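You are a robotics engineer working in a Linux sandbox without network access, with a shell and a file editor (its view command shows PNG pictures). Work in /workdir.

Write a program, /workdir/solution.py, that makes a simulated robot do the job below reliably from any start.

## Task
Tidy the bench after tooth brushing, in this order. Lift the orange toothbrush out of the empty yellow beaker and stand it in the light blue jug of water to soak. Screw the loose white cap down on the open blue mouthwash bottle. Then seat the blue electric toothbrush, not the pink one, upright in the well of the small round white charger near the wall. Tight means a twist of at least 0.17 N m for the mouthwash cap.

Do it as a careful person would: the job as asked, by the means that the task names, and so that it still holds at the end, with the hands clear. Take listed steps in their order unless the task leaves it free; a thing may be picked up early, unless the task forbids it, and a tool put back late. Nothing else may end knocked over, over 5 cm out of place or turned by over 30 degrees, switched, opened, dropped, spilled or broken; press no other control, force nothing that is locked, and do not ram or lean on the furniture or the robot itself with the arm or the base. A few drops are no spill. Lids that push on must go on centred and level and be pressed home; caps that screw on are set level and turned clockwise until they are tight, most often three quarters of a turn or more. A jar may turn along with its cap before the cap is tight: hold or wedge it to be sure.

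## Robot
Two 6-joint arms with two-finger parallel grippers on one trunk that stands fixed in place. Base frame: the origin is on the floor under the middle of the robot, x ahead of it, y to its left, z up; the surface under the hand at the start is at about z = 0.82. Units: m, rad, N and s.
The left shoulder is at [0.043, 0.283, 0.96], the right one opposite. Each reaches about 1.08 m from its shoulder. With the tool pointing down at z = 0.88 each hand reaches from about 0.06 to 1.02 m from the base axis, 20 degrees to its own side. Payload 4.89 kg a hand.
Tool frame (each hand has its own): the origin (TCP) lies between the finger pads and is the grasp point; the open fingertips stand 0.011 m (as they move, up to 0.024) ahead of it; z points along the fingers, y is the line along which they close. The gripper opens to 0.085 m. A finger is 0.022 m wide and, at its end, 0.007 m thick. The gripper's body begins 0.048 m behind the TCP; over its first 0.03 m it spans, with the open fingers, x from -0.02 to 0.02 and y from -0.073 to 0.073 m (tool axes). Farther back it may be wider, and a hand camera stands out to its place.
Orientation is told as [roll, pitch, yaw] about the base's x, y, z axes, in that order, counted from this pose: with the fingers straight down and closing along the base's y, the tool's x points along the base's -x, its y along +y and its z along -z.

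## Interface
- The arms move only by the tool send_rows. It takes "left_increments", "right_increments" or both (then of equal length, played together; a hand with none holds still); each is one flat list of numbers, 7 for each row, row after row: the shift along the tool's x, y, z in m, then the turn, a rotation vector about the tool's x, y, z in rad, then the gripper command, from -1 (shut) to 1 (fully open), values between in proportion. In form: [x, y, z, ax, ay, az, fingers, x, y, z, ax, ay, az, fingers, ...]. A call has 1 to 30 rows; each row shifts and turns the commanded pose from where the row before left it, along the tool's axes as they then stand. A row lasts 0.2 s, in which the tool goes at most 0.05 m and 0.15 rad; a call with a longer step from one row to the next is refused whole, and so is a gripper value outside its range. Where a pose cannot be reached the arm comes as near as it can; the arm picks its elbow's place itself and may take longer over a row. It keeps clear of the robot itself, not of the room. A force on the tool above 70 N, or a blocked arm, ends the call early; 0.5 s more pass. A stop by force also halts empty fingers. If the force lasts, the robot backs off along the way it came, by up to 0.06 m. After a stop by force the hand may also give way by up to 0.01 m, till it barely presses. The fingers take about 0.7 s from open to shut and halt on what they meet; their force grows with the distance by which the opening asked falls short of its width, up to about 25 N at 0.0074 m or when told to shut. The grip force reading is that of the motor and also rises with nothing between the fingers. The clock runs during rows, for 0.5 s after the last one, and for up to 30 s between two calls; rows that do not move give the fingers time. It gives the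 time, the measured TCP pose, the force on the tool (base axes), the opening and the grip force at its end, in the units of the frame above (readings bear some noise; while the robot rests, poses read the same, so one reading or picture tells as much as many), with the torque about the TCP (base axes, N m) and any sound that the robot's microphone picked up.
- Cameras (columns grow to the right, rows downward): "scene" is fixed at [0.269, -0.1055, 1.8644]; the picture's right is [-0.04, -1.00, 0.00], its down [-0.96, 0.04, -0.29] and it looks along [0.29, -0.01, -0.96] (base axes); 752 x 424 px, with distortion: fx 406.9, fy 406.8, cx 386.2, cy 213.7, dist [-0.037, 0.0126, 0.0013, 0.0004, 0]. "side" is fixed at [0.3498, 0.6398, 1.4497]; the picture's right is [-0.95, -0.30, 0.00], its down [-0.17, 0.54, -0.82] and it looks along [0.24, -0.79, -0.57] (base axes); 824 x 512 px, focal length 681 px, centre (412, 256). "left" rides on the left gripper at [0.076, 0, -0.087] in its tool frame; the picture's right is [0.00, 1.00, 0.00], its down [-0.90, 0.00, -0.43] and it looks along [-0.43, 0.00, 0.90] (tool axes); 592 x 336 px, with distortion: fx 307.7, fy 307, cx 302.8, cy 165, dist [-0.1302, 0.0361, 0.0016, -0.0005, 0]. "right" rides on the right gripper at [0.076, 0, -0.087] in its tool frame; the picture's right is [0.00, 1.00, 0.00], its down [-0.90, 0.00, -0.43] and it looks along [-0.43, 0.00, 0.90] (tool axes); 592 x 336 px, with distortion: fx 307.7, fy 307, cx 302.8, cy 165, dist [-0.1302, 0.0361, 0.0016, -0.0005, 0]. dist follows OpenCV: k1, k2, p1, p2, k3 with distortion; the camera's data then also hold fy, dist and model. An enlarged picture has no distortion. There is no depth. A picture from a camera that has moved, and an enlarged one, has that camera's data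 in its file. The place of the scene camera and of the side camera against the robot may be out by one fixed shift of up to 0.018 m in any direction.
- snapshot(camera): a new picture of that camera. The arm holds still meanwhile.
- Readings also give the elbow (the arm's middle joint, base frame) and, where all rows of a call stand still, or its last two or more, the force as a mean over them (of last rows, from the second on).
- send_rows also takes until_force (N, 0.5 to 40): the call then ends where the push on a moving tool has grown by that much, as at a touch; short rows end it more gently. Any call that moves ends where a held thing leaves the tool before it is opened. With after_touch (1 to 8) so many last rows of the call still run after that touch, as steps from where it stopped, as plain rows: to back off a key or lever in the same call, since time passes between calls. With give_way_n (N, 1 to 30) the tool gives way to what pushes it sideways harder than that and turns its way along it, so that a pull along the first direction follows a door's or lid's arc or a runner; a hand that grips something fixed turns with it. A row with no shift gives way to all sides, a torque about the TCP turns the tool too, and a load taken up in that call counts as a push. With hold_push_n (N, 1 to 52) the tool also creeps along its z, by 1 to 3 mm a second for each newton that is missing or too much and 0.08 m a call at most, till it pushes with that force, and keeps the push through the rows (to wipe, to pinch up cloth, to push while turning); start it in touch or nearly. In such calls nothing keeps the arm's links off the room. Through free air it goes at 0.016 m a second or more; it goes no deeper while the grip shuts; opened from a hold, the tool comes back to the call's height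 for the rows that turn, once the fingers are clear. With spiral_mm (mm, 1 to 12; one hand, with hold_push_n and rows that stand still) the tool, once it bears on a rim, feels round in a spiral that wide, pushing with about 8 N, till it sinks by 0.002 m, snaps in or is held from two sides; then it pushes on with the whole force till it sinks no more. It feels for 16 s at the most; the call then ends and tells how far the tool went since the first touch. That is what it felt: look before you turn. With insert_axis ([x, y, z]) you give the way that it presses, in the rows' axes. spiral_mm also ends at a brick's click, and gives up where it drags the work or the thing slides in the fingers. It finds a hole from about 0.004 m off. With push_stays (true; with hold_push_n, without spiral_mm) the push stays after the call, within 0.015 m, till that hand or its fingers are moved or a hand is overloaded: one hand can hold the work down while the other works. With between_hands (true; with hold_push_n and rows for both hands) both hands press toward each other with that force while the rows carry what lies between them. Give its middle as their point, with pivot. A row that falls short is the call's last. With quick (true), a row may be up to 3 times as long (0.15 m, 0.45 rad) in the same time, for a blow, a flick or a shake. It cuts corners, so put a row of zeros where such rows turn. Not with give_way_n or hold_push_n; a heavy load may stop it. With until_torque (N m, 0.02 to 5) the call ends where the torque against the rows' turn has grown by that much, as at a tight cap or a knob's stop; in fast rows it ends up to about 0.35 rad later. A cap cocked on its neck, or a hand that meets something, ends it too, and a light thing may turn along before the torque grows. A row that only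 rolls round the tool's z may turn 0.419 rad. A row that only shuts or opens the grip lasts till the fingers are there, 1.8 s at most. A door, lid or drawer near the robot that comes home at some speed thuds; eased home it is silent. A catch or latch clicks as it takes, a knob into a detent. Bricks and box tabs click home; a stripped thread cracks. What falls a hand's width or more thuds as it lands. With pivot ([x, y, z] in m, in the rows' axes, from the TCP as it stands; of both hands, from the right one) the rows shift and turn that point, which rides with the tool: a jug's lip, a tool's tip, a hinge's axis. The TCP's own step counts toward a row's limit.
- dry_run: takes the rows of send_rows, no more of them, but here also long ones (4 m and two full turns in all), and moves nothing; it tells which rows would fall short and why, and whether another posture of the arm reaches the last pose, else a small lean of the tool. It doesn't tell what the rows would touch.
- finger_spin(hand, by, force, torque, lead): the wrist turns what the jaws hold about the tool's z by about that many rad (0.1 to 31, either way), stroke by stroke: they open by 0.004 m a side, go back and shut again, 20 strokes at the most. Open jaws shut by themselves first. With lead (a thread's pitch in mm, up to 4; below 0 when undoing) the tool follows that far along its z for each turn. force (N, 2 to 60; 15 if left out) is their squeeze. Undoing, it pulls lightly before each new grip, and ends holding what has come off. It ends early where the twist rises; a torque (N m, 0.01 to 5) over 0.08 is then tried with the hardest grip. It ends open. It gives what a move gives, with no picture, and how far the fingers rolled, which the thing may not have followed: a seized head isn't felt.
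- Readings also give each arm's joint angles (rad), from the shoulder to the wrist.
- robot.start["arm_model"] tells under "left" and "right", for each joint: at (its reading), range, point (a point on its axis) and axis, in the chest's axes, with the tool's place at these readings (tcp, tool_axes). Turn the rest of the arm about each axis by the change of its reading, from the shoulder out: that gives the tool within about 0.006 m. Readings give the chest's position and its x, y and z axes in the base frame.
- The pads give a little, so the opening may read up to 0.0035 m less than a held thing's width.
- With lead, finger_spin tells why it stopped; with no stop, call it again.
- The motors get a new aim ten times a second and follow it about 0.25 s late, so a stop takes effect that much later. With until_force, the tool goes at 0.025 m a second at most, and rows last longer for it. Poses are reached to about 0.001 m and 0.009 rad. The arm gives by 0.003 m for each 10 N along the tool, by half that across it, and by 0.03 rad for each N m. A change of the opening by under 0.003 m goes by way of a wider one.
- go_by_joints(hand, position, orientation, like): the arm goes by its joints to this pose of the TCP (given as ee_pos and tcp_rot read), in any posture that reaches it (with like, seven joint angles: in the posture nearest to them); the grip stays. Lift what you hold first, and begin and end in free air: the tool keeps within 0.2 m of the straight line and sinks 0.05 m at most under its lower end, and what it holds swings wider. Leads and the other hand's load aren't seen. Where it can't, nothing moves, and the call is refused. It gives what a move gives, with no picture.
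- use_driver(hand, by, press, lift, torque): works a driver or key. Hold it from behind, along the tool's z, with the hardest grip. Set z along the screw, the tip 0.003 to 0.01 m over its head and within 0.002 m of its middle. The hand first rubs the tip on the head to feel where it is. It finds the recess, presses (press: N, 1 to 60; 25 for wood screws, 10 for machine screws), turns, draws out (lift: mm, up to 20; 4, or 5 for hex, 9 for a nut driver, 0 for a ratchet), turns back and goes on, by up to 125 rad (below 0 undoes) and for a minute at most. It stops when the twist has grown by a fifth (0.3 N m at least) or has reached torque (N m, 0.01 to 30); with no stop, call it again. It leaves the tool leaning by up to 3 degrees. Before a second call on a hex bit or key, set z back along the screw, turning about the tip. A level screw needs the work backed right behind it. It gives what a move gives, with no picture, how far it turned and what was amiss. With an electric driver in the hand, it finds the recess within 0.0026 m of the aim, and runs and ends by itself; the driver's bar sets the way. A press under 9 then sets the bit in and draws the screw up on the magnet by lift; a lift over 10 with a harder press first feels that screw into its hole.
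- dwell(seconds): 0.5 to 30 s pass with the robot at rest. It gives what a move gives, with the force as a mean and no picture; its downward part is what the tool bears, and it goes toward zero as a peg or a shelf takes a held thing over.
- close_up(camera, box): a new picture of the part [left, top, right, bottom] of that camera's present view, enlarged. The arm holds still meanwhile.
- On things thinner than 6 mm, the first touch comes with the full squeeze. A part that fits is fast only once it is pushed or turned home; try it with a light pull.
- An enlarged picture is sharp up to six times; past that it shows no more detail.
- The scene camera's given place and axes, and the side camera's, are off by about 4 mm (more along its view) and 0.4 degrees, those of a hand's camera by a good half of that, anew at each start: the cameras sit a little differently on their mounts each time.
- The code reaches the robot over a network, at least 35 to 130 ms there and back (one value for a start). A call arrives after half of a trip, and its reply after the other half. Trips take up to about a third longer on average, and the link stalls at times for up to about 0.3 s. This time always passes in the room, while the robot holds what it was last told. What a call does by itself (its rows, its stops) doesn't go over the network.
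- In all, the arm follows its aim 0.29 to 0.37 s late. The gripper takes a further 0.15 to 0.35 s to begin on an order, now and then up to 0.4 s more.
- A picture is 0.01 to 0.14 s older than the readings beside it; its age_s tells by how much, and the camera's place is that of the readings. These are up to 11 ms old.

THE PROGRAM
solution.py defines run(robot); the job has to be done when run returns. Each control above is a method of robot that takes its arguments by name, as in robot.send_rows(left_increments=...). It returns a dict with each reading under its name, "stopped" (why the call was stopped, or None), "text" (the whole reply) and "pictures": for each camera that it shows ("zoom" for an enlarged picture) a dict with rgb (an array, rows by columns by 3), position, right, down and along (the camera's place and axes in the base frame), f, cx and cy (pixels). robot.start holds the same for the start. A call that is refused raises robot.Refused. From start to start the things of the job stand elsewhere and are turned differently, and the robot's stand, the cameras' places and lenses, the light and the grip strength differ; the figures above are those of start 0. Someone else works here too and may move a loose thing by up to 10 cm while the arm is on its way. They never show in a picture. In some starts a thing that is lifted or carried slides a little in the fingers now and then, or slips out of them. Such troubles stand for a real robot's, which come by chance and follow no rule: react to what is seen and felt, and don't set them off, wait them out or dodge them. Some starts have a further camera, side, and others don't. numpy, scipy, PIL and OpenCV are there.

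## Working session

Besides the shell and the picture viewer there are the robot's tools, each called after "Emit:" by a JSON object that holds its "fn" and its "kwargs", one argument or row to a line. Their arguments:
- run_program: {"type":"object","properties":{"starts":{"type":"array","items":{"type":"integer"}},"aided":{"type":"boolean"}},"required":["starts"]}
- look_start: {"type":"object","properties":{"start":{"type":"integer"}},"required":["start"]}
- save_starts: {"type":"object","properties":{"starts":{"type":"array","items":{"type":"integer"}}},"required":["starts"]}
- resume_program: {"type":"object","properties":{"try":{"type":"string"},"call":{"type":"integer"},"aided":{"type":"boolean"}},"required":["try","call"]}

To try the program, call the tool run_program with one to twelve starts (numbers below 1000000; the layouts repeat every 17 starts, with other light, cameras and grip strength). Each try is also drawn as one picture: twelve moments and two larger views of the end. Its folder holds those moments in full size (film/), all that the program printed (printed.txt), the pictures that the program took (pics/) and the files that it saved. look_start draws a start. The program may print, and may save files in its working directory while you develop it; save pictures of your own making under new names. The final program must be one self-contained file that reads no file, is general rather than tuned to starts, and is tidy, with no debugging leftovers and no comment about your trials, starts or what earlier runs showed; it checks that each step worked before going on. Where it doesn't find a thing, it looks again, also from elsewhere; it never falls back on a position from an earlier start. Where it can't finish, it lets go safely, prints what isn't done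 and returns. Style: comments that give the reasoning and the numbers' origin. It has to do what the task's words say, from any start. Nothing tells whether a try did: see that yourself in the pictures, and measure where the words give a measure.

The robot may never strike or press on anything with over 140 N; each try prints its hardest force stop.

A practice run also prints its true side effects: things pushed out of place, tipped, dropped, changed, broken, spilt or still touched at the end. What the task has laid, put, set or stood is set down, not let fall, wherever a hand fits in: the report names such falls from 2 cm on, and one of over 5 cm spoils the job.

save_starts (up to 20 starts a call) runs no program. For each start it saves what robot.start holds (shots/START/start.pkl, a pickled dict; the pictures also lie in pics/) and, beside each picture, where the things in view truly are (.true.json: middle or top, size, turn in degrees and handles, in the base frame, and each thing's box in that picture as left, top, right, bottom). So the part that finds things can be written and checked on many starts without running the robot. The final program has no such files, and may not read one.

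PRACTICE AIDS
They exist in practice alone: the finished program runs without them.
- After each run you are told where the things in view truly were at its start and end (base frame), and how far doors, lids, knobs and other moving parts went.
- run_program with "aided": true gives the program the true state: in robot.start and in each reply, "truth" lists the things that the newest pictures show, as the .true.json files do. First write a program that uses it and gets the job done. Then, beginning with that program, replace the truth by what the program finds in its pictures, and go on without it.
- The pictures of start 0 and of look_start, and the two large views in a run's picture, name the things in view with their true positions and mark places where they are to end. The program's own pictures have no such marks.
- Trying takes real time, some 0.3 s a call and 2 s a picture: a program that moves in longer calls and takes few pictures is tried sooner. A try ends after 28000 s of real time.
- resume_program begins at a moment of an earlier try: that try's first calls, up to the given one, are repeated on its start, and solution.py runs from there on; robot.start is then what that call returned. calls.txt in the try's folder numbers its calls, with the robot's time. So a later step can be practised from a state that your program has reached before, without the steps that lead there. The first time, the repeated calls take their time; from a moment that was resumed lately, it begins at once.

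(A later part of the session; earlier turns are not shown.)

Emit:
{"fn": "run_program", "kwargs": {
  "starts": [600,601,602,603,604,605,606,607,608,609,610,611]
}}

```text
start 600: the program ran to its end; ended at 528 s after 352 calls; force stops 0; side effects: none; picture: runs/042_start600/film.png
truly, at the start (base frame, m): toothbrush middle [0.5, -0.072, 0.918], turned -90.0 degrees; mouthwash bottle middle [0.648, 0.367, 0.874], turned 0.0 degrees; electric toothbrush middle [0.77, 0.2, 0.941], turned -90.0 degrees; toothbrush charger well top [0.905, 0.176, 0.834], turned 142.0 degrees; beaker middle [0.5, -0.07, 0.865], turned -90.0 degrees; nail polish cap middle [0.65, -0.05, 0.858], turned -90.0 degrees; mouthwash cap middle [0.655, 0.22, 0.982], turned -90.0 degrees; hand soap pump middle [0.654, 0.1, 0.975], slid to -0.0 (shut 0.0, open 0.012); nail polish bottle middle [0.65, -0.05, 0.837], turned -90.0 degrees; wax pot middle [0.69, -0.222, 0.864], turned -110.0 degrees; gel nail tip middle [0.74, -0.033, 0.849], turned -90.0 degrees; hand soap bottle middle [0.665, 0.1, 0.886], turned -90.0 degrees; mouthwash bottle middle [0.655, 0.22, 0.904], turned -90.0 degrees; gel nail tip middle [0.74, -0.014, 0.849], turned -90.0 degrees; gel nail tip middle [0.74, 0.005, 0.849], turned -90.0 degrees; mouthwash cap middle [0.47, 0.08, 0.829], turned -90.0 degrees
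truly, at the end (base frame, m): toothbrush middle [0.491, -0.418, 0.913], turned 8.0 degrees; mouthwash bottle middle [0.649, 0.365, 0.874], turned 2.0 degrees; electric toothbrush middle [0.906, 0.176, 0.955], turned -31.0 degrees; toothbrush charger well top [0.905, 0.176, 0.834], turned 143.0 degrees; water jug middle [0.496, -0.413, 0.895], turned 170.0 degrees
truly, parts that move: hand soap pump slides from 0 (shut) to 12 (open) mm: -0 at the start, -0 to -0 on the way, -0 at the end; toothbrush key slides from 0 (shut) to 3 (open) mm: -0 at the start, -0 to -0 on the way, -0 at the end; sun cream flip lid turns from 0 (shut) to 150 (open) degrees: -0 at the start, -0 to -0 on the way, -0 at the end; hand cream flip lid turns from 0 (shut) to 150 (open) degrees: -0 at the start, -0 to -0 on the way, -0 at the end; nail lamp key slides from 0 (shut) to 3 (open) mm: -0 at the start, -0 to -0 on the way, -0 at the end; makeup mirror head turns from 0 (shut) to 35 (open) degrees: -0 at the start, -0 to -0 on the way, -0 at the end; wax warmer dial turns from 0 (shut) to 180 (open) degrees: 0 at the start, 0 to 0 on the way, 0 at the end; straightener arm turns from -9 (shut) to 0 (open) degrees: -9 at the start, -9 to -9 on the way, -9 at the end
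The cap is tight: it bore a twist of 0.27 N m.
The bench is tidy.

start 601: the program ran to its end; ended at 598 s after 457 calls; force stops 0; side effects: none; picture: runs/042_start601/film.png
truly, at the start (base frame, m): toothbrush middle [0.45, -0.072, 0.918], turned -90.0 degrees; jug top [0.444, -0.49, 0.824], turned 30.0 degrees; mouthwash bottle middle [0.461, 0.37, 0.874], turned 112.0 degrees; electric toothbrush middle [0.72, 0.2, 0.941], turned -90.0 degrees; toothbrush charger well top [0.976, 0.135, 0.837], turned 34.0 degrees; mouthwash cap middle [0.605, 0.22, 0.982], turned -90.0 degrees; hand soap pump middle [0.604, 0.1, 0.975], slid to -0.0 (shut 0.0, open 0.012); beaker middle [0.45, -0.07, 0.865], turned -90.0 degrees; nail polish cap middle [0.6, -0.05, 0.858], turned -90.0 degrees; mouthwash bottle middle [0.605, 0.22, 0.904], turned -90.0 degrees; nail polish bottle middle [0.6, -0.05, 0.837], turned -90.0 degrees; toothbrush key middle [0.703, 0.2, 0.92], slid to -0.0 (shut 0.0, open 0.003); mouthwash cap middle [0.42, 0.08, 0.829], turned -90.0 degrees; hand soap bottle middle [0.615, 0.1, 0.886], turned -90.0 degrees; wax pot middle [0.64, -0.222, 0.864], turned -110.0 degrees; gel nail tip middle [0.69, -0.033, 0.849], turned -90.0 degrees
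truly, at the end (base frame, m): toothbrush middle [0.452, -0.488, 0.909], turned -140.0 degrees; mouthwash bottle middle [0.46, 0.368, 0.874], turned 112.0 degrees; electric toothbrush middle [0.972, 0.122, 0.959], turned 43.0 degrees; toothbrush charger well top [0.977, 0.134, 0.838], turned 33.0 degrees; water jug middle [0.458, -0.482, 0.895], turned 30.0 degrees; mouthwash cap middle [0.46, 0.368, 0.923], turned 9.0 degrees; folded glasses middle [0.6, 0.57, 0.841], turned -85.0 degrees; towel tongs middle [0.572, -0.605, 0.828], turned -90.0 degrees; lipstick cap middle [0.59, -0.42, 0.871], turned -90.0 degrees; sprung arm of the tongs middle [0.599, -0.62, 0.828], turned to 12.0 degrees (shut 0.0, open 12.0)
truly, parts that move: hand soap pump slides from 0 (shut) to 12 (open) mm: -0 at the start, -0 to -0 on the way, -0 at the end; toothbrush key slides from 0 (shut) to 3 (open) mm: -0 at the start, -0 to -0 on the way, -0 at the end; sprung arm of the tongs turns from 0 (shut) to 12 (open) degrees: 12 at the start, 12 to 12 on the way, 12 at the end; sun cream flip lid turns from 0 (shut) to 150 (open) degrees: -0 at the start, -0 to -0 on the way, -0 at the end; nail lamp key slides from 0 (shut) to 3 (open) mm: -0 at the start, -0 to -0 on the way, -0 at the end; hand cream flip lid turns from 0 (shut) to 150 (open) degrees: -0 at the start, -0 to -0 on the way, -0 at the end; makeup mirror head turns from 0 (shut) to 35 (open) degrees: -0 at the start, -0 to -0 on the way, -0 at the end; wax warmer dial turns from 0 (shut) to 180 (open) degrees: 0 at the start, 0 to 0 on the way, 0 at the end
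The cap is tight: it bore a twist of 0.27 N m.
The bench is tidy.

start 602: the program ran to its end; ended at 987 s after 872 calls; force stops 0; side effects: none; picture: runs/042_start602/film.png
truly, at the start (base frame, m): toothbrush middle [0.5, -0.072, 0.918], turned -90.0 degrees; mouthwash bottle middle [0.574, 0.277, 0.874], turned 30.0 degrees; electric toothbrush middle [0.77, 0.2, 0.941], turned -90.0 degrees; toothbrush charger well top [1.026, 0.136, 0.834], turned 101.0 degrees; mouthwash cap middle [0.655, 0.22, 0.982], turned -90.0 degrees; hand soap pump middle [0.654, 0.1, 0.975], slid to -0.0 (shut 0.0, open 0.012); mouthwash bottle middle [0.655, 0.22, 0.904], turned -90.0 degrees; beaker middle [0.5, -0.07, 0.865], turned -90.0 degrees; nail polish cap middle [0.65, -0.05, 0.858], turned -90.0 degrees; toothbrush key middle [0.753, 0.2, 0.92], slid to -0.0 (shut 0.0, open 0.003); nail polish bottle middle [0.65, -0.05, 0.837], turned -90.0 degrees; hand soap bottle middle [0.665, 0.1, 0.886], turned -90.0 degrees; mouthwash cap middle [0.47, 0.08, 0.829], turned -90.0 degrees; toothbrush key middle [0.753, 0.135, 0.92], slid to -0.0 (shut 0.0, open 0.003); wax pot middle [0.69, -0.222, 0.864], turned -110.0 degrees; gel nail tip middle [0.74, -0.033, 0.849], turned -90.0 degrees
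truly, at the end (base frame, m): toothbrush middle [0.486, -0.454, 0.909], turned -147.0 degrees; mouthwash bottle middle [0.574, 0.277, 0.874], turned 31.0 degrees; electric toothbrush middle [1.028, 0.139, 0.935], turned 13.0 degrees; toothbrush charger well top [1.029, 0.135, 0.834], turned 101.0 degrees; water jug middle [0.468, -0.452, 0.895], turned 149.0 degrees
truly, parts that move: hand soap pump slides from 0 (shut) to 12 (open) mm: -0 at the start, -0 to -0 on the way, -0 at the end; toothbrush key slides from 0 (shut) to 3 (open) mm: -0 at the start, -0 to -0 on the way, -0 at the end; sun cream flip lid turns from 0 (shut) to 150 (open) degrees: -0 at the start, -0 to -0 on the way, -0 at the end; hand cream flip lid turns from 0 (shut) to 150 (open) degrees: -0 at the start, -0 to -0 on the way, -0 at the end; baby oil flip cap turns from 0 (shut) to 150 (open) degrees: -0 at the start, -0 to -0 on the way, -0 at the end; nail lamp key slides from 0 (shut) to 3 (open) mm: -0 at the start, -0 to -0 on the way, -0 at the end; makeup mirror head turns from 0 (shut) to 35 (open) degrees: -0 at the start, -0 to -0 on the way, -0 at the end; straightener arm turns from -9 (shut) to 0 (open) degrees: -9 at the start, -9 to -9 on the way, -9 at the end
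The cap is tight: it bore a twist of 0.28 N m.
Trouble in seating the electric toothbrush in its charger: the electric toothbrush is not to be seen at the hand.
Trouble in seating the electric toothbrush in its charger: the charger is not to be seen.
Trouble in seating the electric toothbrush in its charger: the charger is not to be seen.
Trouble in seating the electric toothbrush in its charger: the charger is not to be seen.
Not done: seating the electric toothbrush in its charger.

start 603: the program ran to its end; ended at 492 s after 368 calls; force stops 0; side effects: none; picture: runs/042_start603/film.png
truly, at the start (base frame, m): toothbrush middle [0.45, -0.022, 0.918], turned -90.0 degrees; mouthwash bottle middle [0.358, 0.179, 0.874], turned 93.0 degrees; electric toothbrush middle [0.72, 0.25, 0.941], turned -90.0 degrees; toothbrush charger well top [0.85, 0.227, 0.834], turned 176.0 degrees; mouthwash cap middle [0.605, 0.27, 0.982], turned -90.0 degrees; hand soap pump middle [0.604, 0.15, 0.975], slid to -0.0 (shut 0.0, open 0.012); mouthwash bottle middle [0.605, 0.27, 0.904], turned -90.0 degrees; toothbrush key middle [0.703, 0.25, 0.92], slid to -0.0 (shut 0.0, open 0.003); toothbrush key middle [0.703, 0.185, 0.92], slid to -0.0 (shut 0.0, open 0.003); hand soap bottle middle [0.615, 0.15, 0.886], turned -90.0 degrees; nail polish cap middle [0.6, 0.0, 0.858], turned -90.0 degrees; wax pot middle [0.64, -0.172, 0.864], turned -110.0 degrees; beaker middle [0.45, -0.02, 0.865], turned -90.0 degrees; electric toothbrush middle [0.72, 0.185, 0.941], turned -90.0 degrees; nail polish bottle middle [0.6, 0.0, 0.837], turned -90.0 degrees; mouthwash cap middle [0.42, 0.13, 0.829], turned -90.0 degrees
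truly, at the end (base frame, m): toothbrush middle [0.424, -0.416, 0.909], turned -118.0 degrees; mouthwash bottle middle [0.358, 0.179, 0.874], turned 94.0 degrees; electric toothbrush middle [0.851, 0.229, 0.955], turned -36.0 degrees; toothbrush charger well top [0.85, 0.227, 0.834], turned 176.0 degrees; water jug middle [0.403, -0.414, 0.895], turned 157.0 degrees; folded glasses middle [0.6, 0.62, 0.841], turned -85.0 degrees; towel tongs middle [0.572, -0.555, 0.828], turned -90.0 degrees; sprung arm of the tongs middle [0.599, -0.57, 0.828], turned to 12.0 degrees (shut 0.0, open 12.0)
truly, parts that move: hand soap pump slides from 0 (shut) to 12 (open) mm: -0 at the start, -0 to -0 on the way, -0 at the end; toothbrush key slides from 0 (shut) to 3 (open) mm: -0 at the start, -0 to -0 on the way, -0 at the end; wax warmer dial turns from 0 (shut) to 180 (open) degrees: 0 at the start, 0 to 0 on the way, 0 at the end; sprung arm of the tongs turns from 0 (shut) to 12 (open) degrees: 12 at the start, 12 to 12 on the way, 12 at the end; nail lamp key slides from 0 (shut) to 3 (open) mm: -0 at the start, -0 to -0 on the way, -0 at the end; baby oil flip cap turns from 0 (shut) to 150 (open) degrees: -0 at the start, -0 to -0 on the way, -0 at the end; sun cream flip lid turns from 0 (shut) to 150 (open) degrees: -0 at the start, -0 to -0 on the way, -0 at the end; hand cream flip lid turns from 0 (shut) to 150 (open) degrees: -0 at the start, -0 to -0 on the way, -0 at the end
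The cap is tight: it bore a twist of 0.25 N m.
The bench is tidy.

start 604: the program ran to its end; ended at 456 s after 333 calls; force stops 0; side effects: none; picture: runs/042_start604/film.png
truly, at the start (base frame, m): toothbrush middle [0.5, -0.072, 0.918], turned -90.0 degrees; mouthwash bottle middle [0.46, 0.249, 0.874], turned 67.0 degrees; electric toothbrush middle [0.77, 0.2, 0.941], turned -90.0 degrees; toothbrush charger well top [0.925, 0.175, 0.834], turned -90.0 degrees; nail polish cap middle [0.65, -0.05, 0.858], turned -90.0 degrees; mouthwash cap middle [0.655, 0.22, 0.982], turned -90.0 degrees; wax pot middle [0.69, -0.222, 0.864], turned -110.0 degrees; beaker middle [0.5, -0.07, 0.865], turned -90.0 degrees; nail polish bottle middle [0.65, -0.05, 0.837], turned -90.0 degrees; hand soap pump middle [0.654, 0.1, 0.975], slid to -0.0 (shut 0.0, open 0.012); gel nail tip middle [0.74, -0.033, 0.849], turned -90.0 degrees; gel nail tip middle [0.74, -0.014, 0.849], turned -90.0 degrees; gel nail tip middle [0.74, 0.005, 0.849], turned -90.0 degrees; wax warmer dial middle [0.818, -0.195, 0.857], turned to 0.0 degrees (shut 0.0, open 180.0); gel nail tip middle [0.74, 0.024, 0.849], turned -90.0 degrees; nail tip stand middle [0.74, 0.005, 0.833], turned -90.0 degrees
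truly, at the end (base frame, m): toothbrush middle [0.485, -0.499, 0.909], turned -141.0 degrees; mouthwash bottle middle [0.46, 0.248, 0.874], turned 68.0 degrees; electric toothbrush middle [0.925, 0.174, 0.955], turned -20.0 degrees; toothbrush charger well top [0.925, 0.175, 0.834], turned -90.0 degrees; water jug middle [0.489, -0.512, 0.895], turned -43.0 degrees
truly, parts that move: hand soap pump slides from 0 (shut) to 12 (open) mm: -0 at the start, -0 to -0 on the way, -0 at the end; wax warmer dial turns from 0 (shut) to 180 (open) degrees: 0 at the start, 0 to 0 on the way, 0 at the end; sprung arm of the tongs turns from 0 (shut) to 12 (open) degrees: 12 at the start, 12 to 12 on the way, 12 at the end; toothbrush key slides from 0 (shut) to 3 (open) mm: -0 at the start, -0 to -0 on the way, -0 at the end; hand cream flip lid turns from 0 (shut) to 150 (open) degrees: -0 at the start, -0 to -0 on the way, -0 at the end; baby oil flip cap turns from 0 (shut) to 150 (open) degrees: -0 at the start, -0 to -0 on the way, -0 at the end; nail lamp key slides from 0 (shut) to 3 (open) mm: -0 at the start, -0 to -0 on the way, -0 at the end; makeup mirror head turns from 0 (shut) to 35 (open) degrees: -0 at the start, -0 to -0 on the way, -0 at the end
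The cap is tight: it bore a twist of 0.28 N m.
The bench is tidy.

start 605: the program ran to its end; ended at 545 s after 363 calls; force stops 0; side effects: none; picture: runs/042_start605/film.png
truly, at the start (base frame, m): toothbrush middle [0.45, -0.072, 0.918], turned -90.0 degrees; mouthwash bottle middle [0.35, 0.037, 0.874], turned 12.0 degrees; electric toothbrush middle [0.72, 0.2, 0.941], turned -90.0 degrees; toothbrush charger well top [0.812, 0.176, 0.834], turned -119.0 degrees; mouthwash cap middle [0.605, 0.22, 0.982], turned -90.0 degrees; mouthwash bottle middle [0.605, 0.22, 0.904], turned -90.0 degrees; toothbrush key middle [0.703, 0.2, 0.92], slid to -0.0 (shut 0.0, open 0.003); hand soap pump middle [0.604, 0.1, 0.975], slid to -0.0 (shut 0.0, open 0.012); toothbrush key middle [0.703, 0.135, 0.92], slid to -0.0 (shut 0.0, open 0.003); electric toothbrush middle [0.72, 0.135, 0.941], turned -90.0 degrees; nail polish cap middle [0.6, -0.05, 0.858], turned -90.0 degrees; hand soap bottle middle [0.615, 0.1, 0.886], turned -90.0 degrees; beaker middle [0.45, -0.07, 0.865], turned -90.0 degrees; wax pot middle [0.64, -0.222, 0.864], turned -110.0 degrees; steamer nozzle middle [0.911, 0.305, 1.056], turned to -0.0 degrees (shut 0.0, open 45.0); steamer switch middle [0.781, 0.31, 0.836], turned to -9.0 degrees (shut -9.0, open 9.0)
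truly, at the end (base frame, m): toothbrush middle [0.416, -0.404, 0.908], turned -123.0 degrees; mouthwash bottle middle [0.351, 0.037, 0.874], turned 12.0 degrees; electric toothbrush middle [0.815, 0.175, 0.955], turned -56.0 degrees; toothbrush charger well top [0.812, 0.176, 0.834], turned -119.0 degrees; water jug middle [0.428, -0.408, 0.895], turned 3.0 degrees; folded glasses middle [0.6, 0.57, 0.841], turned -85.0 degrees; towel tongs middle [0.572, -0.605, 0.828], turned -90.0 degrees; lipstick cap middle [0.59, -0.42, 0.871], turned -90.0 degrees; sprung arm of the tongs middle [0.598, -0.62, 0.828], turned to 12.0 degrees (shut 0.0, open 12.0)
truly, parts that move: toothbrush key slides from 0 (shut) to 3 (open) mm: -0 at the start, -0 to -0 on the way, -0 at the end; hand soap pump slides from 0 (shut) to 12 (open) mm: -0 at the start, -0 to -0 on the way, -0 at the end; steamer nozzle turns from 0 (shut) to 45 (open) degrees: -0 at the start, -0 to -0 on the way, -0 at the end; steamer switch turns from -9 (shut) to 9 (open) degrees: -9 at the start, -9 to -9 on the way, -9 at the end; wax warmer dial turns from 0 (shut) to 180 (open) degrees: 0 at the start, 0 to 0 on the way, 0 at the end; sprung arm of the tongs turns from 0 (shut) to 12 (open) degrees: 12 at the start, 12 to 12 on the way, 12 at the end; nail lamp key slides from 0 (shut) to 3 (open) mm: -0 at the start, -0 to -0 on the way, -0 at the end; makeup mirror head turns from 0 (shut) to 35 (open) degrees: -0 at the start, -0 to -0 on the way, -0 at the end
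The cap is tight: it bore a twist of 0.29 N m.
The bench is tidy.

start 606: the program ran to its end; ended at 460 s after 346 calls; force stops 0; side effects: none; picture: runs/042_start606/film.png
truly, at the start (base frame, m): toothbrush middle [0.45, -0.072, 0.918], turned -90.0 degrees; mouthwash bottle middle [0.602, 0.3, 0.874], turned -122.0 degrees; electric toothbrush middle [0.72, 0.2, 0.941], turned -90.0 degrees; toothbrush charger well top [0.875, 0.175, 0.834], turned -90.0 degrees; mouthwash cap middle [0.605, 0.22, 0.982], turned -90.0 degrees; mouthwash bottle middle [0.605, 0.22, 0.904], turned -90.0 degrees; nail polish cap middle [0.6, -0.05, 0.858], turned -90.0 degrees; toothbrush key middle [0.703, 0.2, 0.92], slid to -0.0 (shut 0.0, open 0.003); water jug middle [0.437, -0.281, 0.895], turned 177.0 degrees; beaker middle [0.45, -0.07, 0.865], turned -90.0 degrees; hand soap pump middle [0.604, 0.1, 0.975], slid to -0.0 (shut 0.0, open 0.012); UV start key middle [0.792, 0.455, 0.865], slid to -0.0 (shut 0.0, open 0.003); wax pot middle [0.64, -0.222, 0.864], turned -110.0 degrees; comb middle [0.715, 0.46, 0.822], turned -82.0 degrees; steamer nozzle middle [0.911, 0.305, 1.056], turned to -0.0 degrees (shut 0.0, open 45.0); nail polish bottle middle [0.6, -0.05, 0.837], turned -90.0 degrees
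truly, at the end (base frame, m): toothbrush middle [0.46, -0.279, 0.909], turned -135.0 degrees; mouthwash bottle middle [0.602, 0.302, 0.874], turned -121.0 degrees; electric toothbrush middle [0.875, 0.175, 0.955], turned -23.0 degrees; toothbrush charger well top [0.875, 0.175, 0.834], turned -90.0 degrees; towel tongs middle [0.572, -0.605, 0.828], turned -90.0 degrees; folded glasses middle [0.6, 0.57, 0.841], turned -85.0 degrees; lipstick cap middle [0.59, -0.42, 0.871], turned -90.0 degrees; sprung arm of the tongs middle [0.599, -0.62, 0.828], turned to 12.0 degrees (shut 0.0, open 12.0)
truly, parts that move: toothbrush key slides from 0 (shut) to 3 (open) mm: -0 at the start, -0 to -0 on the way, -0 at the end; hand soap pump slides from 0 (shut) to 12 (open) mm: -0 at the start, -0 to -0 on the way, -0 at the end; UV start key slides from 0 (shut) to 3 (open) mm: -0 at the start, -0 to -0 on the way, -0 at the end; steamer nozzle turns from 0 (shut) to 45 (open) degrees: -0 at the start, -0 to -0 on the way, -0 at the end; wax warmer dial turns from 0 (shut) to 180 (open) degrees: 0 at the start, 0 to 0 on the way, 0 at the end; sprung arm of the tongs turns from 0 (shut) to 12 (open) degrees: 12 at the start, 12 to 12 on the way, 12 at the end; sun cream flip lid turns from 0 (shut) to 150 (open) degrees: -0 at the start, -0 to -0 on the way, -0 at the end; nail lamp key slides from 0 (shut) to 3 (open) mm: -0 at the start, -0 to -0 on the way, -0 at the end
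The cap is tight: it bore a twist of 0.26 N m.
The bench is tidy.

start 607: the program ran to its end; ended at 513 s after 362 calls; force stops 0; side effects: none; picture: runs/042_start607/film.png
truly, at the start (base frame, m): toothbrush middle [0.45, -0.022, 0.918], turned -90.0 degrees; mouthwash bottle middle [0.382, 0.408, 0.874], turned 112.0 degrees; electric toothbrush middle [0.72, 0.25, 0.941], turned -90.0 degrees; toothbrush charger well top [0.85, 0.223, 0.834], turned -98.0 degrees; hand soap pump middle [0.604, 0.15, 0.975], slid to -0.0 (shut 0.0, open 0.012); beaker middle [0.45, -0.02, 0.865], turned -90.0 degrees; mouthwash cap middle [0.605, 0.27, 0.982], turned -90.0 degrees; nail polish cap middle [0.6, 0.0, 0.858], turned -90.0 degrees; water jug middle [0.491, -0.21, 0.895], turned -74.0 degrees; nail polish bottle middle [0.6, 0.0, 0.837], turned -90.0 degrees; hand soap bottle middle [0.615, 0.15, 0.886], turned -90.0 degrees; mouthwash cap middle [0.42, 0.13, 0.829], turned -90.0 degrees; mouthwash bottle middle [0.605, 0.27, 0.904], turned -90.0 degrees; folded glasses middle [0.6, 0.62, 0.841], turned -85.0 degrees; toothbrush key middle [0.703, 0.25, 0.92], slid to -0.0 (shut 0.0, open 0.003); gel nail tip middle [0.69, 0.017, 0.849], turned -90.0 degrees
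truly, at the end (base frame, m): toothbrush middle [0.495, -0.193, 0.909], turned -136.0 degrees; mouthwash bottle middle [0.382, 0.409, 0.874], turned 112.0 degrees; electric toothbrush middle [0.849, 0.221, 0.955], turned -45.0 degrees; toothbrush charger well top [0.85, 0.223, 0.834], turned -98.0 degrees; mouthwash cap middle [0.382, 0.409, 0.923], turned 10.0 degrees; towel tongs middle [0.572, -0.555, 0.828], turned -90.0 degrees; folded glasses middle [0.6, 0.62, 0.841], turned -85.0 degrees; sprung arm of the tongs middle [0.598, -0.57, 0.828], turned to 12.0 degrees (shut 0.0, open 12.0)
truly, parts that move: hand soap pump slides from 0 (shut) to 12 (open) mm: -0 at the start, -0 to -0 on the way, -0 at the end; toothbrush key slides from 0 (shut) to 3 (open) mm: -0 at the start, -0 to -0 on the way, -0 at the end; sprung arm of the tongs turns from 0 (shut) to 12 (open) degrees: 12 at the start, 12 to 12 on the way, 12 at the end; nail lamp key slides from 0 (shut) to 3 (open) mm: -0 at the start, -0 to -0 on the way, -0 at the end; sun cream flip lid turns from 0 (shut) to 150 (open) degrees: -0 at the start, -0 to -0 on the way, -0 at the end; makeup mirror head turns from 0 (shut) to 35 (open) degrees: -0 at the start, -0 to -0 on the way, -0 at the end; wax warmer dial turns from 0 (shut) to 180 (open) degrees: 0 at the start, 0 to 0 on the way, 0 at the end; straightener arm turns from -9 (shut) to 0 (open) degrees: -9 at the start, -9 to -9 on the way, -9 at the end
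The cap is tight: it bore a twist of 0.31 N m.
The bench is tidy.

start 608: the program ran to its end; ended at 508 s after 349 calls; force stops 0; side effects: none; picture: runs/042_start608/film.png
truly, at the start (base frame, m): toothbrush middle [0.45, -0.072, 0.918], turned -90.0 degrees; mouthwash bottle middle [0.528, 0.195, 0.874], turned 159.0 degrees; electric toothbrush middle [0.72, 0.2, 0.941], turned -90.0 degrees; toothbrush charger well top [0.819, 0.171, 0.834], turned -163.0 degrees; mouthwash cap middle [0.605, 0.22, 0.982], turned -90.0 degrees; hand soap pump middle [0.604, 0.1, 0.975], slid to -0.0 (shut 0.0, open 0.012); mouthwash bottle middle [0.605, 0.22, 0.904], turned -90.0 degrees; toothbrush key middle [0.703, 0.2, 0.92], slid to -0.0 (shut 0.0, open 0.003); toothbrush key middle [0.703, 0.135, 0.92], slid to -0.0 (shut 0.0, open 0.003); hand soap bottle middle [0.615, 0.1, 0.886], turned -90.0 degrees; water jug middle [0.393, -0.359, 0.895], turned -141.0 degrees; electric toothbrush middle [0.72, 0.135, 0.941], turned -90.0 degrees; mouthwash cap middle [0.42, 0.08, 0.829], turned -90.0 degrees; beaker middle [0.45, -0.07, 0.865], turned -90.0 degrees; nail polish cap middle [0.6, -0.05, 0.858], turned -90.0 degrees; wax pot middle [0.64, -0.222, 0.864], turned -110.0 degrees
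truly, at the end (base frame, m): toothbrush middle [0.397, -0.349, 0.909], turned 10.0 degrees; mouthwash bottle middle [0.527, 0.194, 0.874], turned 159.0 degrees; electric toothbrush middle [0.818, 0.171, 0.955], turned -56.0 degrees; toothbrush charger well top [0.819, 0.171, 0.834], turned -163.0 degrees; water jug middle [0.393, -0.359, 0.895], turned -141.0 degrees; towel tongs middle [0.572, -0.605, 0.828], turned -90.0 degrees; folded glasses middle [0.6, 0.57, 0.841], turned -85.0 degrees; lipstick cap middle [0.59, -0.42, 0.871], turned -90.0 degrees; sprung arm of the tongs middle [0.598, -0.62, 0.828], turned to 12.0 degrees (shut 0.0, open 12.0)
truly, parts that move: hand soap pump slides from 0 (shut) to 12 (open) mm: -0 at the start, -0 to -0 on the way, -0 at the end; toothbrush key slides from 0 (shut) to 3 (open) mm: -0 at the start, -0 to -0 on the way, -0 at the end; wax warmer dial turns from 0 (shut) to 180 (open) degrees: 0 at the start, 0 to 0 on the way, 0 at the end; sprung arm of the tongs turns from 0 (shut) to 12 (open) degrees: 12 at the start, 12 to 12 on the way, 12 at the end; sun cream flip lid turns from 0 (shut) to 150 (open) degrees: -0 at the start, -0 to -0 on the way, -0 at the end; nail lamp key slides from 0 (shut) to 3 (open) mm: -0 at the start, -0 to -0 on the way, -0 at the end; makeup mirror head turns from 0 (shut) to 35 (open) degrees: -0 at the start, -0 to -0 on the way, -0 at the end; straightener arm turns from -9 (shut) to 0 (open) degrees: -9 at the start, -9 to -9 on the way, -9 at the end
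The cap is tight: it bore a twist of 0.26 N m.
The bench is tidy.

start 609: the program ran to its end; ended at 483 s after 358 calls; force stops 0; side effects: none; picture: runs/042_start609/film.png
truly, at the start (base frame, m): toothbrush middle [0.5, -0.072, 0.918], turned -90.0 degrees; mouthwash bottle middle [0.363, 0.284, 0.874], turned -146.0 degrees; electric toothbrush middle [0.77, 0.2, 0.941], turned -90.0 degrees; toothbrush charger well top [0.925, 0.175, 0.834], turned -90.0 degrees; mouthwash cap middle [0.655, 0.22, 0.982], turned -90.0 degrees; beaker middle [0.5, -0.07, 0.865], turned -90.0 degrees; nail polish cap middle [0.65, -0.05, 0.858], turned -90.0 degrees; hand soap pump middle [0.654, 0.1, 0.975], slid to -0.0 (shut 0.0, open 0.012); water jug middle [0.443, -0.28, 0.895], turned 14.0 degrees; nail polish bottle middle [0.65, -0.05, 0.837], turned -90.0 degrees; wax pot middle [0.69, -0.222, 0.864], turned -110.0 degrees; mouthwash bottle middle [0.655, 0.22, 0.904], turned -90.0 degrees; folded glasses middle [0.65, 0.57, 0.841], turned -85.0 degrees; gel nail tip middle [0.74, -0.033, 0.849], turned -90.0 degrees; gel nail tip middle [0.74, -0.014, 0.849], turned -90.0 degrees; hand soap bottle middle [0.665, 0.1, 0.886], turned -90.0 degrees
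truly, at the end (base frame, m): toothbrush middle [0.431, -0.275, 0.909], turned -141.0 degrees; mouthwash bottle middle [0.363, 0.289, 0.874], turned -148.0 degrees; electric toothbrush middle [0.925, 0.175, 0.955], turned -19.0 degrees; toothbrush charger well top [0.925, 0.175, 0.834], turned -90.0 degrees; mouthwash cap middle [0.363, 0.289, 0.923], turned 10.0 degrees
truly, parts that move: hand soap pump slides from 0 (shut) to 12 (open) mm: -0 at the start, -0 to -0 on the way, -0 at the end; toothbrush key slides from 0 (shut) to 3 (open) mm: -0 at the start, -0 to -0 on the way, -0 at the end; sun cream flip lid turns from 0 (shut) to 150 (open) degrees: -0 at the start, -0 to -0 on the way, -0 at the end; nail lamp key slides from 0 (shut) to 3 (open) mm: -0 at the start, -0 to -0 on the way, -0 at the end; makeup mirror head turns from 0 (shut) to 35 (open) degrees: -0 at the start, -0 to -0 on the way, -0 at the end; straightener arm turns from -9 (shut) to 0 (open) degrees: -9 at the start, -9 to -9 on the way, -9 at the end; steamer nozzle turns from 0 (shut) to 45 (open) degrees: -0 at the start, -0 to -0 on the way, -0 at the end; UV start key slides from 0 (shut) to 3 (open) mm: -0 at the start, -0 to -0 on the way, -0 at the end
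The cap is tight: it bore a twist of 0.27 N m.
The bench is tidy.

start 610: the program ran to its end; ended at 520 s after 371 calls; force stops 0; side effects: none; picture: runs/042_start610/film.png
truly, at the start (base frame, m): toothbrush middle [0.5, -0.072, 0.918], turned -90.0 degrees; mouthwash bottle middle [0.531, 0.423, 0.874], turned 110.0 degrees; electric toothbrush middle [0.77, 0.2, 0.941], turned -90.0 degrees; toothbrush charger well top [0.909, 0.179, 0.834], turned 124.0 degrees; folded glasses middle [0.65, 0.57, 0.841], turned -85.0 degrees; mouthwash cap middle [0.655, 0.22, 0.982], turned -90.0 degrees; comb middle [0.765, 0.46, 0.822], turned -82.0 degrees; jade bangle middle [0.755, 0.59, 0.825], turned -90.0 degrees; UV start key middle [0.842, 0.455, 0.865], slid to -0.0 (shut 0.0, open 0.003); beaker middle [0.5, -0.07, 0.865], turned -90.0 degrees; mouthwash bottle middle [0.655, 0.22, 0.904], turned -90.0 degrees; nail polish cap middle [0.65, -0.05, 0.858], turned -90.0 degrees; toothbrush key middle [0.753, 0.2, 0.92], slid to -0.0 (shut 0.0, open 0.003); UV steriliser lid middle [0.924, 0.505, 0.898], turned to -0.0 degrees (shut 0.0, open 100.0); hand soap pump middle [0.654, 0.1, 0.975], slid to -0.0 (shut 0.0, open 0.012); wax pot middle [0.69, -0.222, 0.864], turned -110.0 degrees
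truly, at the end (base frame, m): toothbrush middle [0.457, -0.45, 0.908], turned -145.0 degrees; mouthwash bottle middle [0.531, 0.424, 0.874], turned 111.0 degrees; electric toothbrush middle [0.908, 0.18, 0.955], turned -24.0 degrees; toothbrush charger well top [0.909, 0.179, 0.834], turned 124.0 degrees; water jug middle [0.465, -0.457, 0.895], turned -19.0 degrees; mouthwash cap middle [0.531, 0.424, 0.923], turned 9.0 degrees
truly, parts that move: UV start key slides from 0 (shut) to 3 (open) mm: -0 at the start, -0 to -0 on the way, -0 at the end; toothbrush key slides from 0 (shut) to 3 (open) mm: -0 at the start, -0 to -0 on the way, -0 at the end; UV steriliser lid turns from 0 (shut) to 100 (open) degrees: -0 at the start, -0 to -0 on the way, -0 at the end; hand soap pump slides from 0 (shut) to 12 (open) mm: -0 at the start, -0 to -0 on the way, -0 at the end; sun cream flip lid turns from 0 (shut) to 150 (open) degrees: -0 at the start, -0 to -0 on the way, -0 at the end; hand cream flip lid turns from 0 (shut) to 150 (open) degrees: -0 at the start, -0 to -0 on the way, -0 at the end; nail lamp key slides from 0 (shut) to 3 (open) mm: -0 at the start, -0 to -0 on the way, -0 at the end; makeup mirror head turns from 0 (shut) to 35 (open) degrees: -0 at the start, -0 to -0 on the way, -0 at the end
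The cap is tight: it bore a twist of 0.28 N m.
The bench is tidy.

start 611: the program ran to its end; ended at 552 s after 362 calls; force stops 0; side effects: none; picture: runs/042_start611/film.png
truly, at the start (base frame, m): toothbrush middle [0.5, -0.122, 0.918], turned -90.0 degrees; mouthwash bottle middle [0.603, 0.287, 0.874], turned 1.0 degrees; electric toothbrush middle [0.77, 0.15, 0.941], turned -90.0 degrees; toothbrush charger well top [0.866, 0.126, 0.834], turned -171.0 degrees; mouthwash cap middle [0.655, 0.17, 0.982], turned -90.0 degrees; wax pot middle [0.69, -0.272, 0.864], turned -110.0 degrees; hand soap pump middle [0.654, 0.05, 0.975], slid to -0.0 (shut 0.0, open 0.012); water jug middle [0.466, -0.394, 0.895], turned -56.0 degrees; mouthwash bottle middle [0.655, 0.17, 0.904], turned -90.0 degrees; nail polish cap middle [0.65, -0.1, 0.858], turned -90.0 degrees; beaker middle [0.5, -0.12, 0.865], turned -90.0 degrees; makeup sponge middle [0.655, -0.4, 0.834]; lipstick cap middle [0.64, -0.47, 0.871], turned -90.0 degrees; nail polish bottle middle [0.65, -0.1, 0.837], turned -90.0 degrees; wax warmer dial middle [0.818, -0.245, 0.857], turned to 0.0 degrees (shut 0.0, open 180.0); face cream lid middle [0.78, -0.42, 0.866], turned -90.0 degrees
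truly, at the end (base frame, m): toothbrush middle [0.462, -0.376, 0.909], turned -123.0 degrees; mouthwash bottle middle [0.603, 0.286, 0.874], turned 2.0 degrees; electric toothbrush middle [0.865, 0.126, 0.955], turned -58.0 degrees; toothbrush charger well top [0.866, 0.126, 0.834], turned -171.0 degrees; water jug middle [0.466, -0.394, 0.895], turned -56.0 degrees
truly, parts that move: hand soap pump slides from 0 (shut) to 12 (open) mm: -0 at the start, -0 to -0 on the way, -0 at the end; wax warmer dial turns from 0 (shut) to 180 (open) degrees: 0 at the start, 0 to 0 on the way, 0 at the end; toothbrush key slides from 0 (shut) to 3 (open) mm: -0 at the start, -0 to -0 on the way, -0 at the end; hand cream flip lid turns from 0 (shut) to 150 (open) degrees: -0 at the start, -0 to -0 on the way, -0 at the end; sun cream flip lid turns from 0 (shut) to 150 (open) degrees: -0 at the start, -0 to -0 on the way, -0 at the end; baby oil flip cap turns from 0 (shut) to 150 (open) degrees: -0 at the start, -0 to -0 on the way, -0 at the end; nail lamp key slides from 0 (shut) to 3 (open) mm: -0 at the start, -0 to -0 on the way, -0 at the end; makeup mirror head turns from 0 (shut) to 35 (open) degrees: -0 at the start, -0 to -0 on the way, -0 at the end
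The cap is tight: it bore a twist of 0.27 N m.
The bench is tidy.
```

View /workdir/runs/042_start602/film.png

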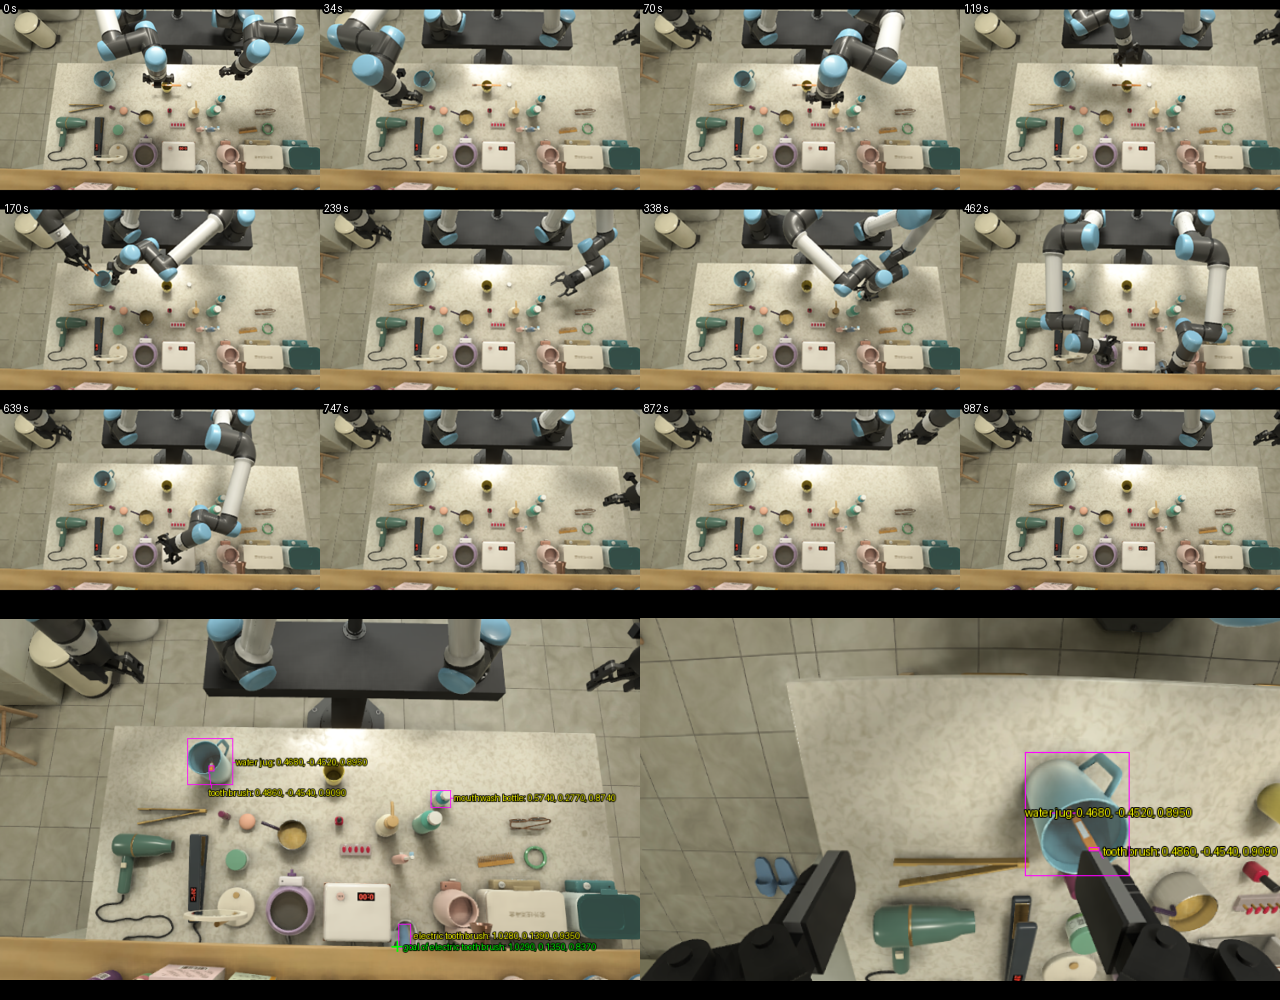

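```bash
cd /workdir; ls runs/042_start602 runs/042_start602/film; ls runs/042_start602/pics | grep png | paste -sd' ' | fold -w 200; sed -n 295,400p runs/042_start602/calls.txt | cut -c1-170
```

```text
runs/042_start602:
calls.txt
film
film.png
pics
printed.txt
solution.py

runs/042_start602/film:
00_0s.png
01_34s.png
02_70s.png
03_119s.png
04_170s.png
05_239s.png
06_338s.png
07_462s.png
08_639s.png
09_747s.png
10_872s.png
11_987s.png
000_left.png 000_right.png 000_scene.png 000_side.png 009_right.png 013_right.png 016_right.png 019_right.png 023_right.png 026_right.png 029_right.png 034_right.png 037_right.png 041_right.png 044_ri
ght.png 047_right.png 051_right.png 054_right.png 057_right.png 063_right.png 069_left.png 072_left.png 076_left.png 079_left.png 082_left.png 086_left.png 089_left.png 094_left.png 097_left.png 100_l
eft.png 104_left.png 107_left.png 110_left.png 114_left.png 117_left.png 122_left.png 129_zoom.png 132_zoom.png 135_zoom.png 139_right.png 142_right.png 148_right.png 156_right.png 172_zoom.png 174_zo
om.png 175_right.png 178_left.png 198_zoom.png 205_zoom.png 208_zoom.png 212_zoom.png 216_zoom.png 219_zoom.png 229_zoom.png 248_zoom.png 253_zoom.png 257_zoom.png 260_zoom.png 263_zoom.png 264_zoom.p
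ng 265_right.png 266_zoom.png 325_left.png 328_left.png 331_left.png 336_zoom.png 339_zoom.png 346_left.png 364_zoom.png 365_zoom.png 366_right.png 367_zoom.png 368_zoom.png 373_zoom.png 374_zoom.png 
375_zoom.png 376_zoom.png 377_zoom.png 381_zoom.png 382_zoom.png 383_right.png 384_zoom.png 385_zoom.png 386_left.png 389_zoom.png 392_right.png 396_zoom.png 414_right.png 417_right.png 421_right.png 
424_right.png 427_right.png 430_right.png 433_right.png 437_right.png 440_right.png 443_right.png 446_right.png 449_right.png 452_right.png 455_right.png 458_right.png 463_right.png 468_left.png 471_l
eft.png 474_left.png 477_left.png 480_left.png 483_left.png 486_left.png 490_left.png 494_left.png 497_left.png 500_left.png 503_left.png 506_left.png 509_left.png 512_left.png 516_left.png 521_left.p
ng 525_left.png 530_left.png 535_left.png 539_zoom.png 540_zoom.png 541_zoom.png 542_zoom.png 543_zoom.png 549_zoom.png 550_zoom.png 551_zoom.png 552_zoom.png 553_zoom.png 558_zoom.png 559_zoom.png 56
0_zoom.png 561_zoom.png 562_zoom.png 566_zoom.png 567_zoom.png 568_zoom.png 569_zoom.png 574_zoom.png 575_zoom.png 576_left.png 577_zoom.png 578_zoom.png 581_zoom.png 582_left.png 583_zoom.png 584_zoo
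m.png 592_right.png 595_right.png 598_right.png 601_right.png 604_right.png 607_right.png 610_right.png 614_right.png 617_right.png 620_right.png 623_right.png 626_right.png 629_right.png 632_right.pn
g 635_right.png 640_right.png 645_left.png 648_left.png 651_left.png 654_left.png 657_left.png 660_left.png 663_left.png 667_left.png 670_left.png 673_left.png 676_left.png 679_left.png 682_left.png 6
86_left.png 689_left.png 693_left.png 697_left.png 701_left.png 706_left.png 712_left.png 716_zoom.png 717_zoom.png 718_zoom.png 719_zoom.png 720_zoom.png 725_zoom.png 726_zoom.png 727_zoom.png 728_zo
om.png 729_zoom.png 734_zoom.png 735_zoom.png 736_zoom.png 737_zoom.png 738_zoom.png 742_zoom.png 743_zoom.png 744_zoom.png 745_zoom.png 753_right.png 757_right.png 760_right.png 763_right.png 766_rig
ht.png 769_right.png 772_right.png 776_right.png 779_right.png 782_right.png 785_right.png 788_right.png 791_right.png 794_right.png 797_right.png 801_right.png 806_left.png 810_left.png 813_left.png 
816_left.png 819_left.png 822_left.png 825_left.png 829_left.png 832_left.png 835_left.png 838_left.png 841_left.png 844_left.png 847_left.png 850_left.png 854_left.png 859_left.png 863_left.png 867_l
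eft.png 872_left.png 876_zoom.png 877_zoom.png 878_zoom.png 879_zoom.png 880_zoom.png 885_zoom.png 886_zoom.png 887_zoom.png 888_zoom.png 889_zoom.png 894_zoom.png 895_zoom.png 896_zoom.png 897_zoom.p
ng 898_zoom.png 903_zoom.png 904_zoom.png 905_zoom.png 906_zoom.png 907_zoom.png 914_zoom.png 915_zoom.png 916_left.png 917_zoom.png 918_zoom.png 921_zoom.png 922_left.png 923_zoom.png 924_zoom.png
295 412.0 s send_rows
296 413.9 s send_rows
297 414.1 s close_up
298 414.3 s dry_run
299 416.5 s send_rows
300 416.6 s close_up
301 417.2 s dry_run
302 419.9 s send_rows
303 423.3 s send_rows
304 425.5 s send_rows
305 426.8 s send_rows
306 427.0 s snapshot
307 430.6 s send_rows
308 431.8 s send_rows
309 432.9 s send_rows
310 434.5 s send_rows
311 436.6 s send_rows
312 436.8 s dry_run
313 438.6 s send_rows
314 442.0 s send_rows
315 444.7 s send_rows
316 446.3 s send_rows
317 449.2 s send_rows
318 449.5 s dry_run
319 452.9 s send_rows
320 455.0 s send_rows
321 456.6 s send_rows
322 458.4 s send_rows
323 458.5 s close_up
324 458.7 s close_up
325 458.8 s snapshot
326 459.0 s close_up
327 459.2 s close_up
328 459.4 s dry_run
329 462.2 s send_rows
330 464.0 s send_rows
331 464.1 s close_up
332 464.3 s close_up
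333 464.4 s close_up
334 464.6 s close_up
335 464.8 s close_up
336 465.1 s dry_run
337 466.6 s send_rows
338 469.0 s send_rows
339 469.1 s close_up
340 469.3 s close_up
341 469.5 s snapshot
342 469.6 s close_up
343 469.8 s close_up
344 470.0 s snapshot
345 470.2 s dry_run
346 472.3 s send_rows
347 472.5 s close_up
348 473.3 s dry_run
349 475.0 s send_rows
350 475.2 s snapshot
351 476.0 s dry_run
352 477.5 s send_rows
353 479.1 s send_rows
354 479.2 s close_up
355 482.1 s send_rows
356 483.7 s send_rows
357 490.5 s send_rows
358 492.6 s send_rows
359 494.4 s send_rows
360 496.1 s send_rows
361 496.3 s dry_run
362 498.3 s send_rows
363 501.7 s send_rows
364 504.0 s send_rows
365 504.2 s dry_run
366 505.7 s send_rows
367 509.1 s send_rows
368 511.2 s send_rows
369 511.4 s dry_run
370 513.2 s send_rows
371 513.3 s snapshot
372 513.5 s dry_run
373 515.0 s send_rows
374 515.2 s snapshot
375 515.3 s dry_run
376 516.7 s send_rows
377 516.8 s snapshot
378 517.0 s dry_run
379 518.4 s send_rows
380 518.5 s snapshot
381 518.7 s dry_run
382 520.2 s send_rows
383 520.4 s snapshot
384 520.6 s dry_run
385 521.9 s send_rows
386 522.1 s snapshot
387 522.3 s dry_run
388 523.9 s send_rows
389 524.0 s snapshot
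390 524.2 s dry_run
391 526.4 s send_rows
392 528.1 s send_rows
393 528.3 s snapshot
394 528.5 s dry_run
395 530.2 s send_rows
396 530.5 s snapshot
397 530.7 s dry_run
398 532.0 s send_rows
399 532.1 s snapshot
400 532.3 s dry_run
```

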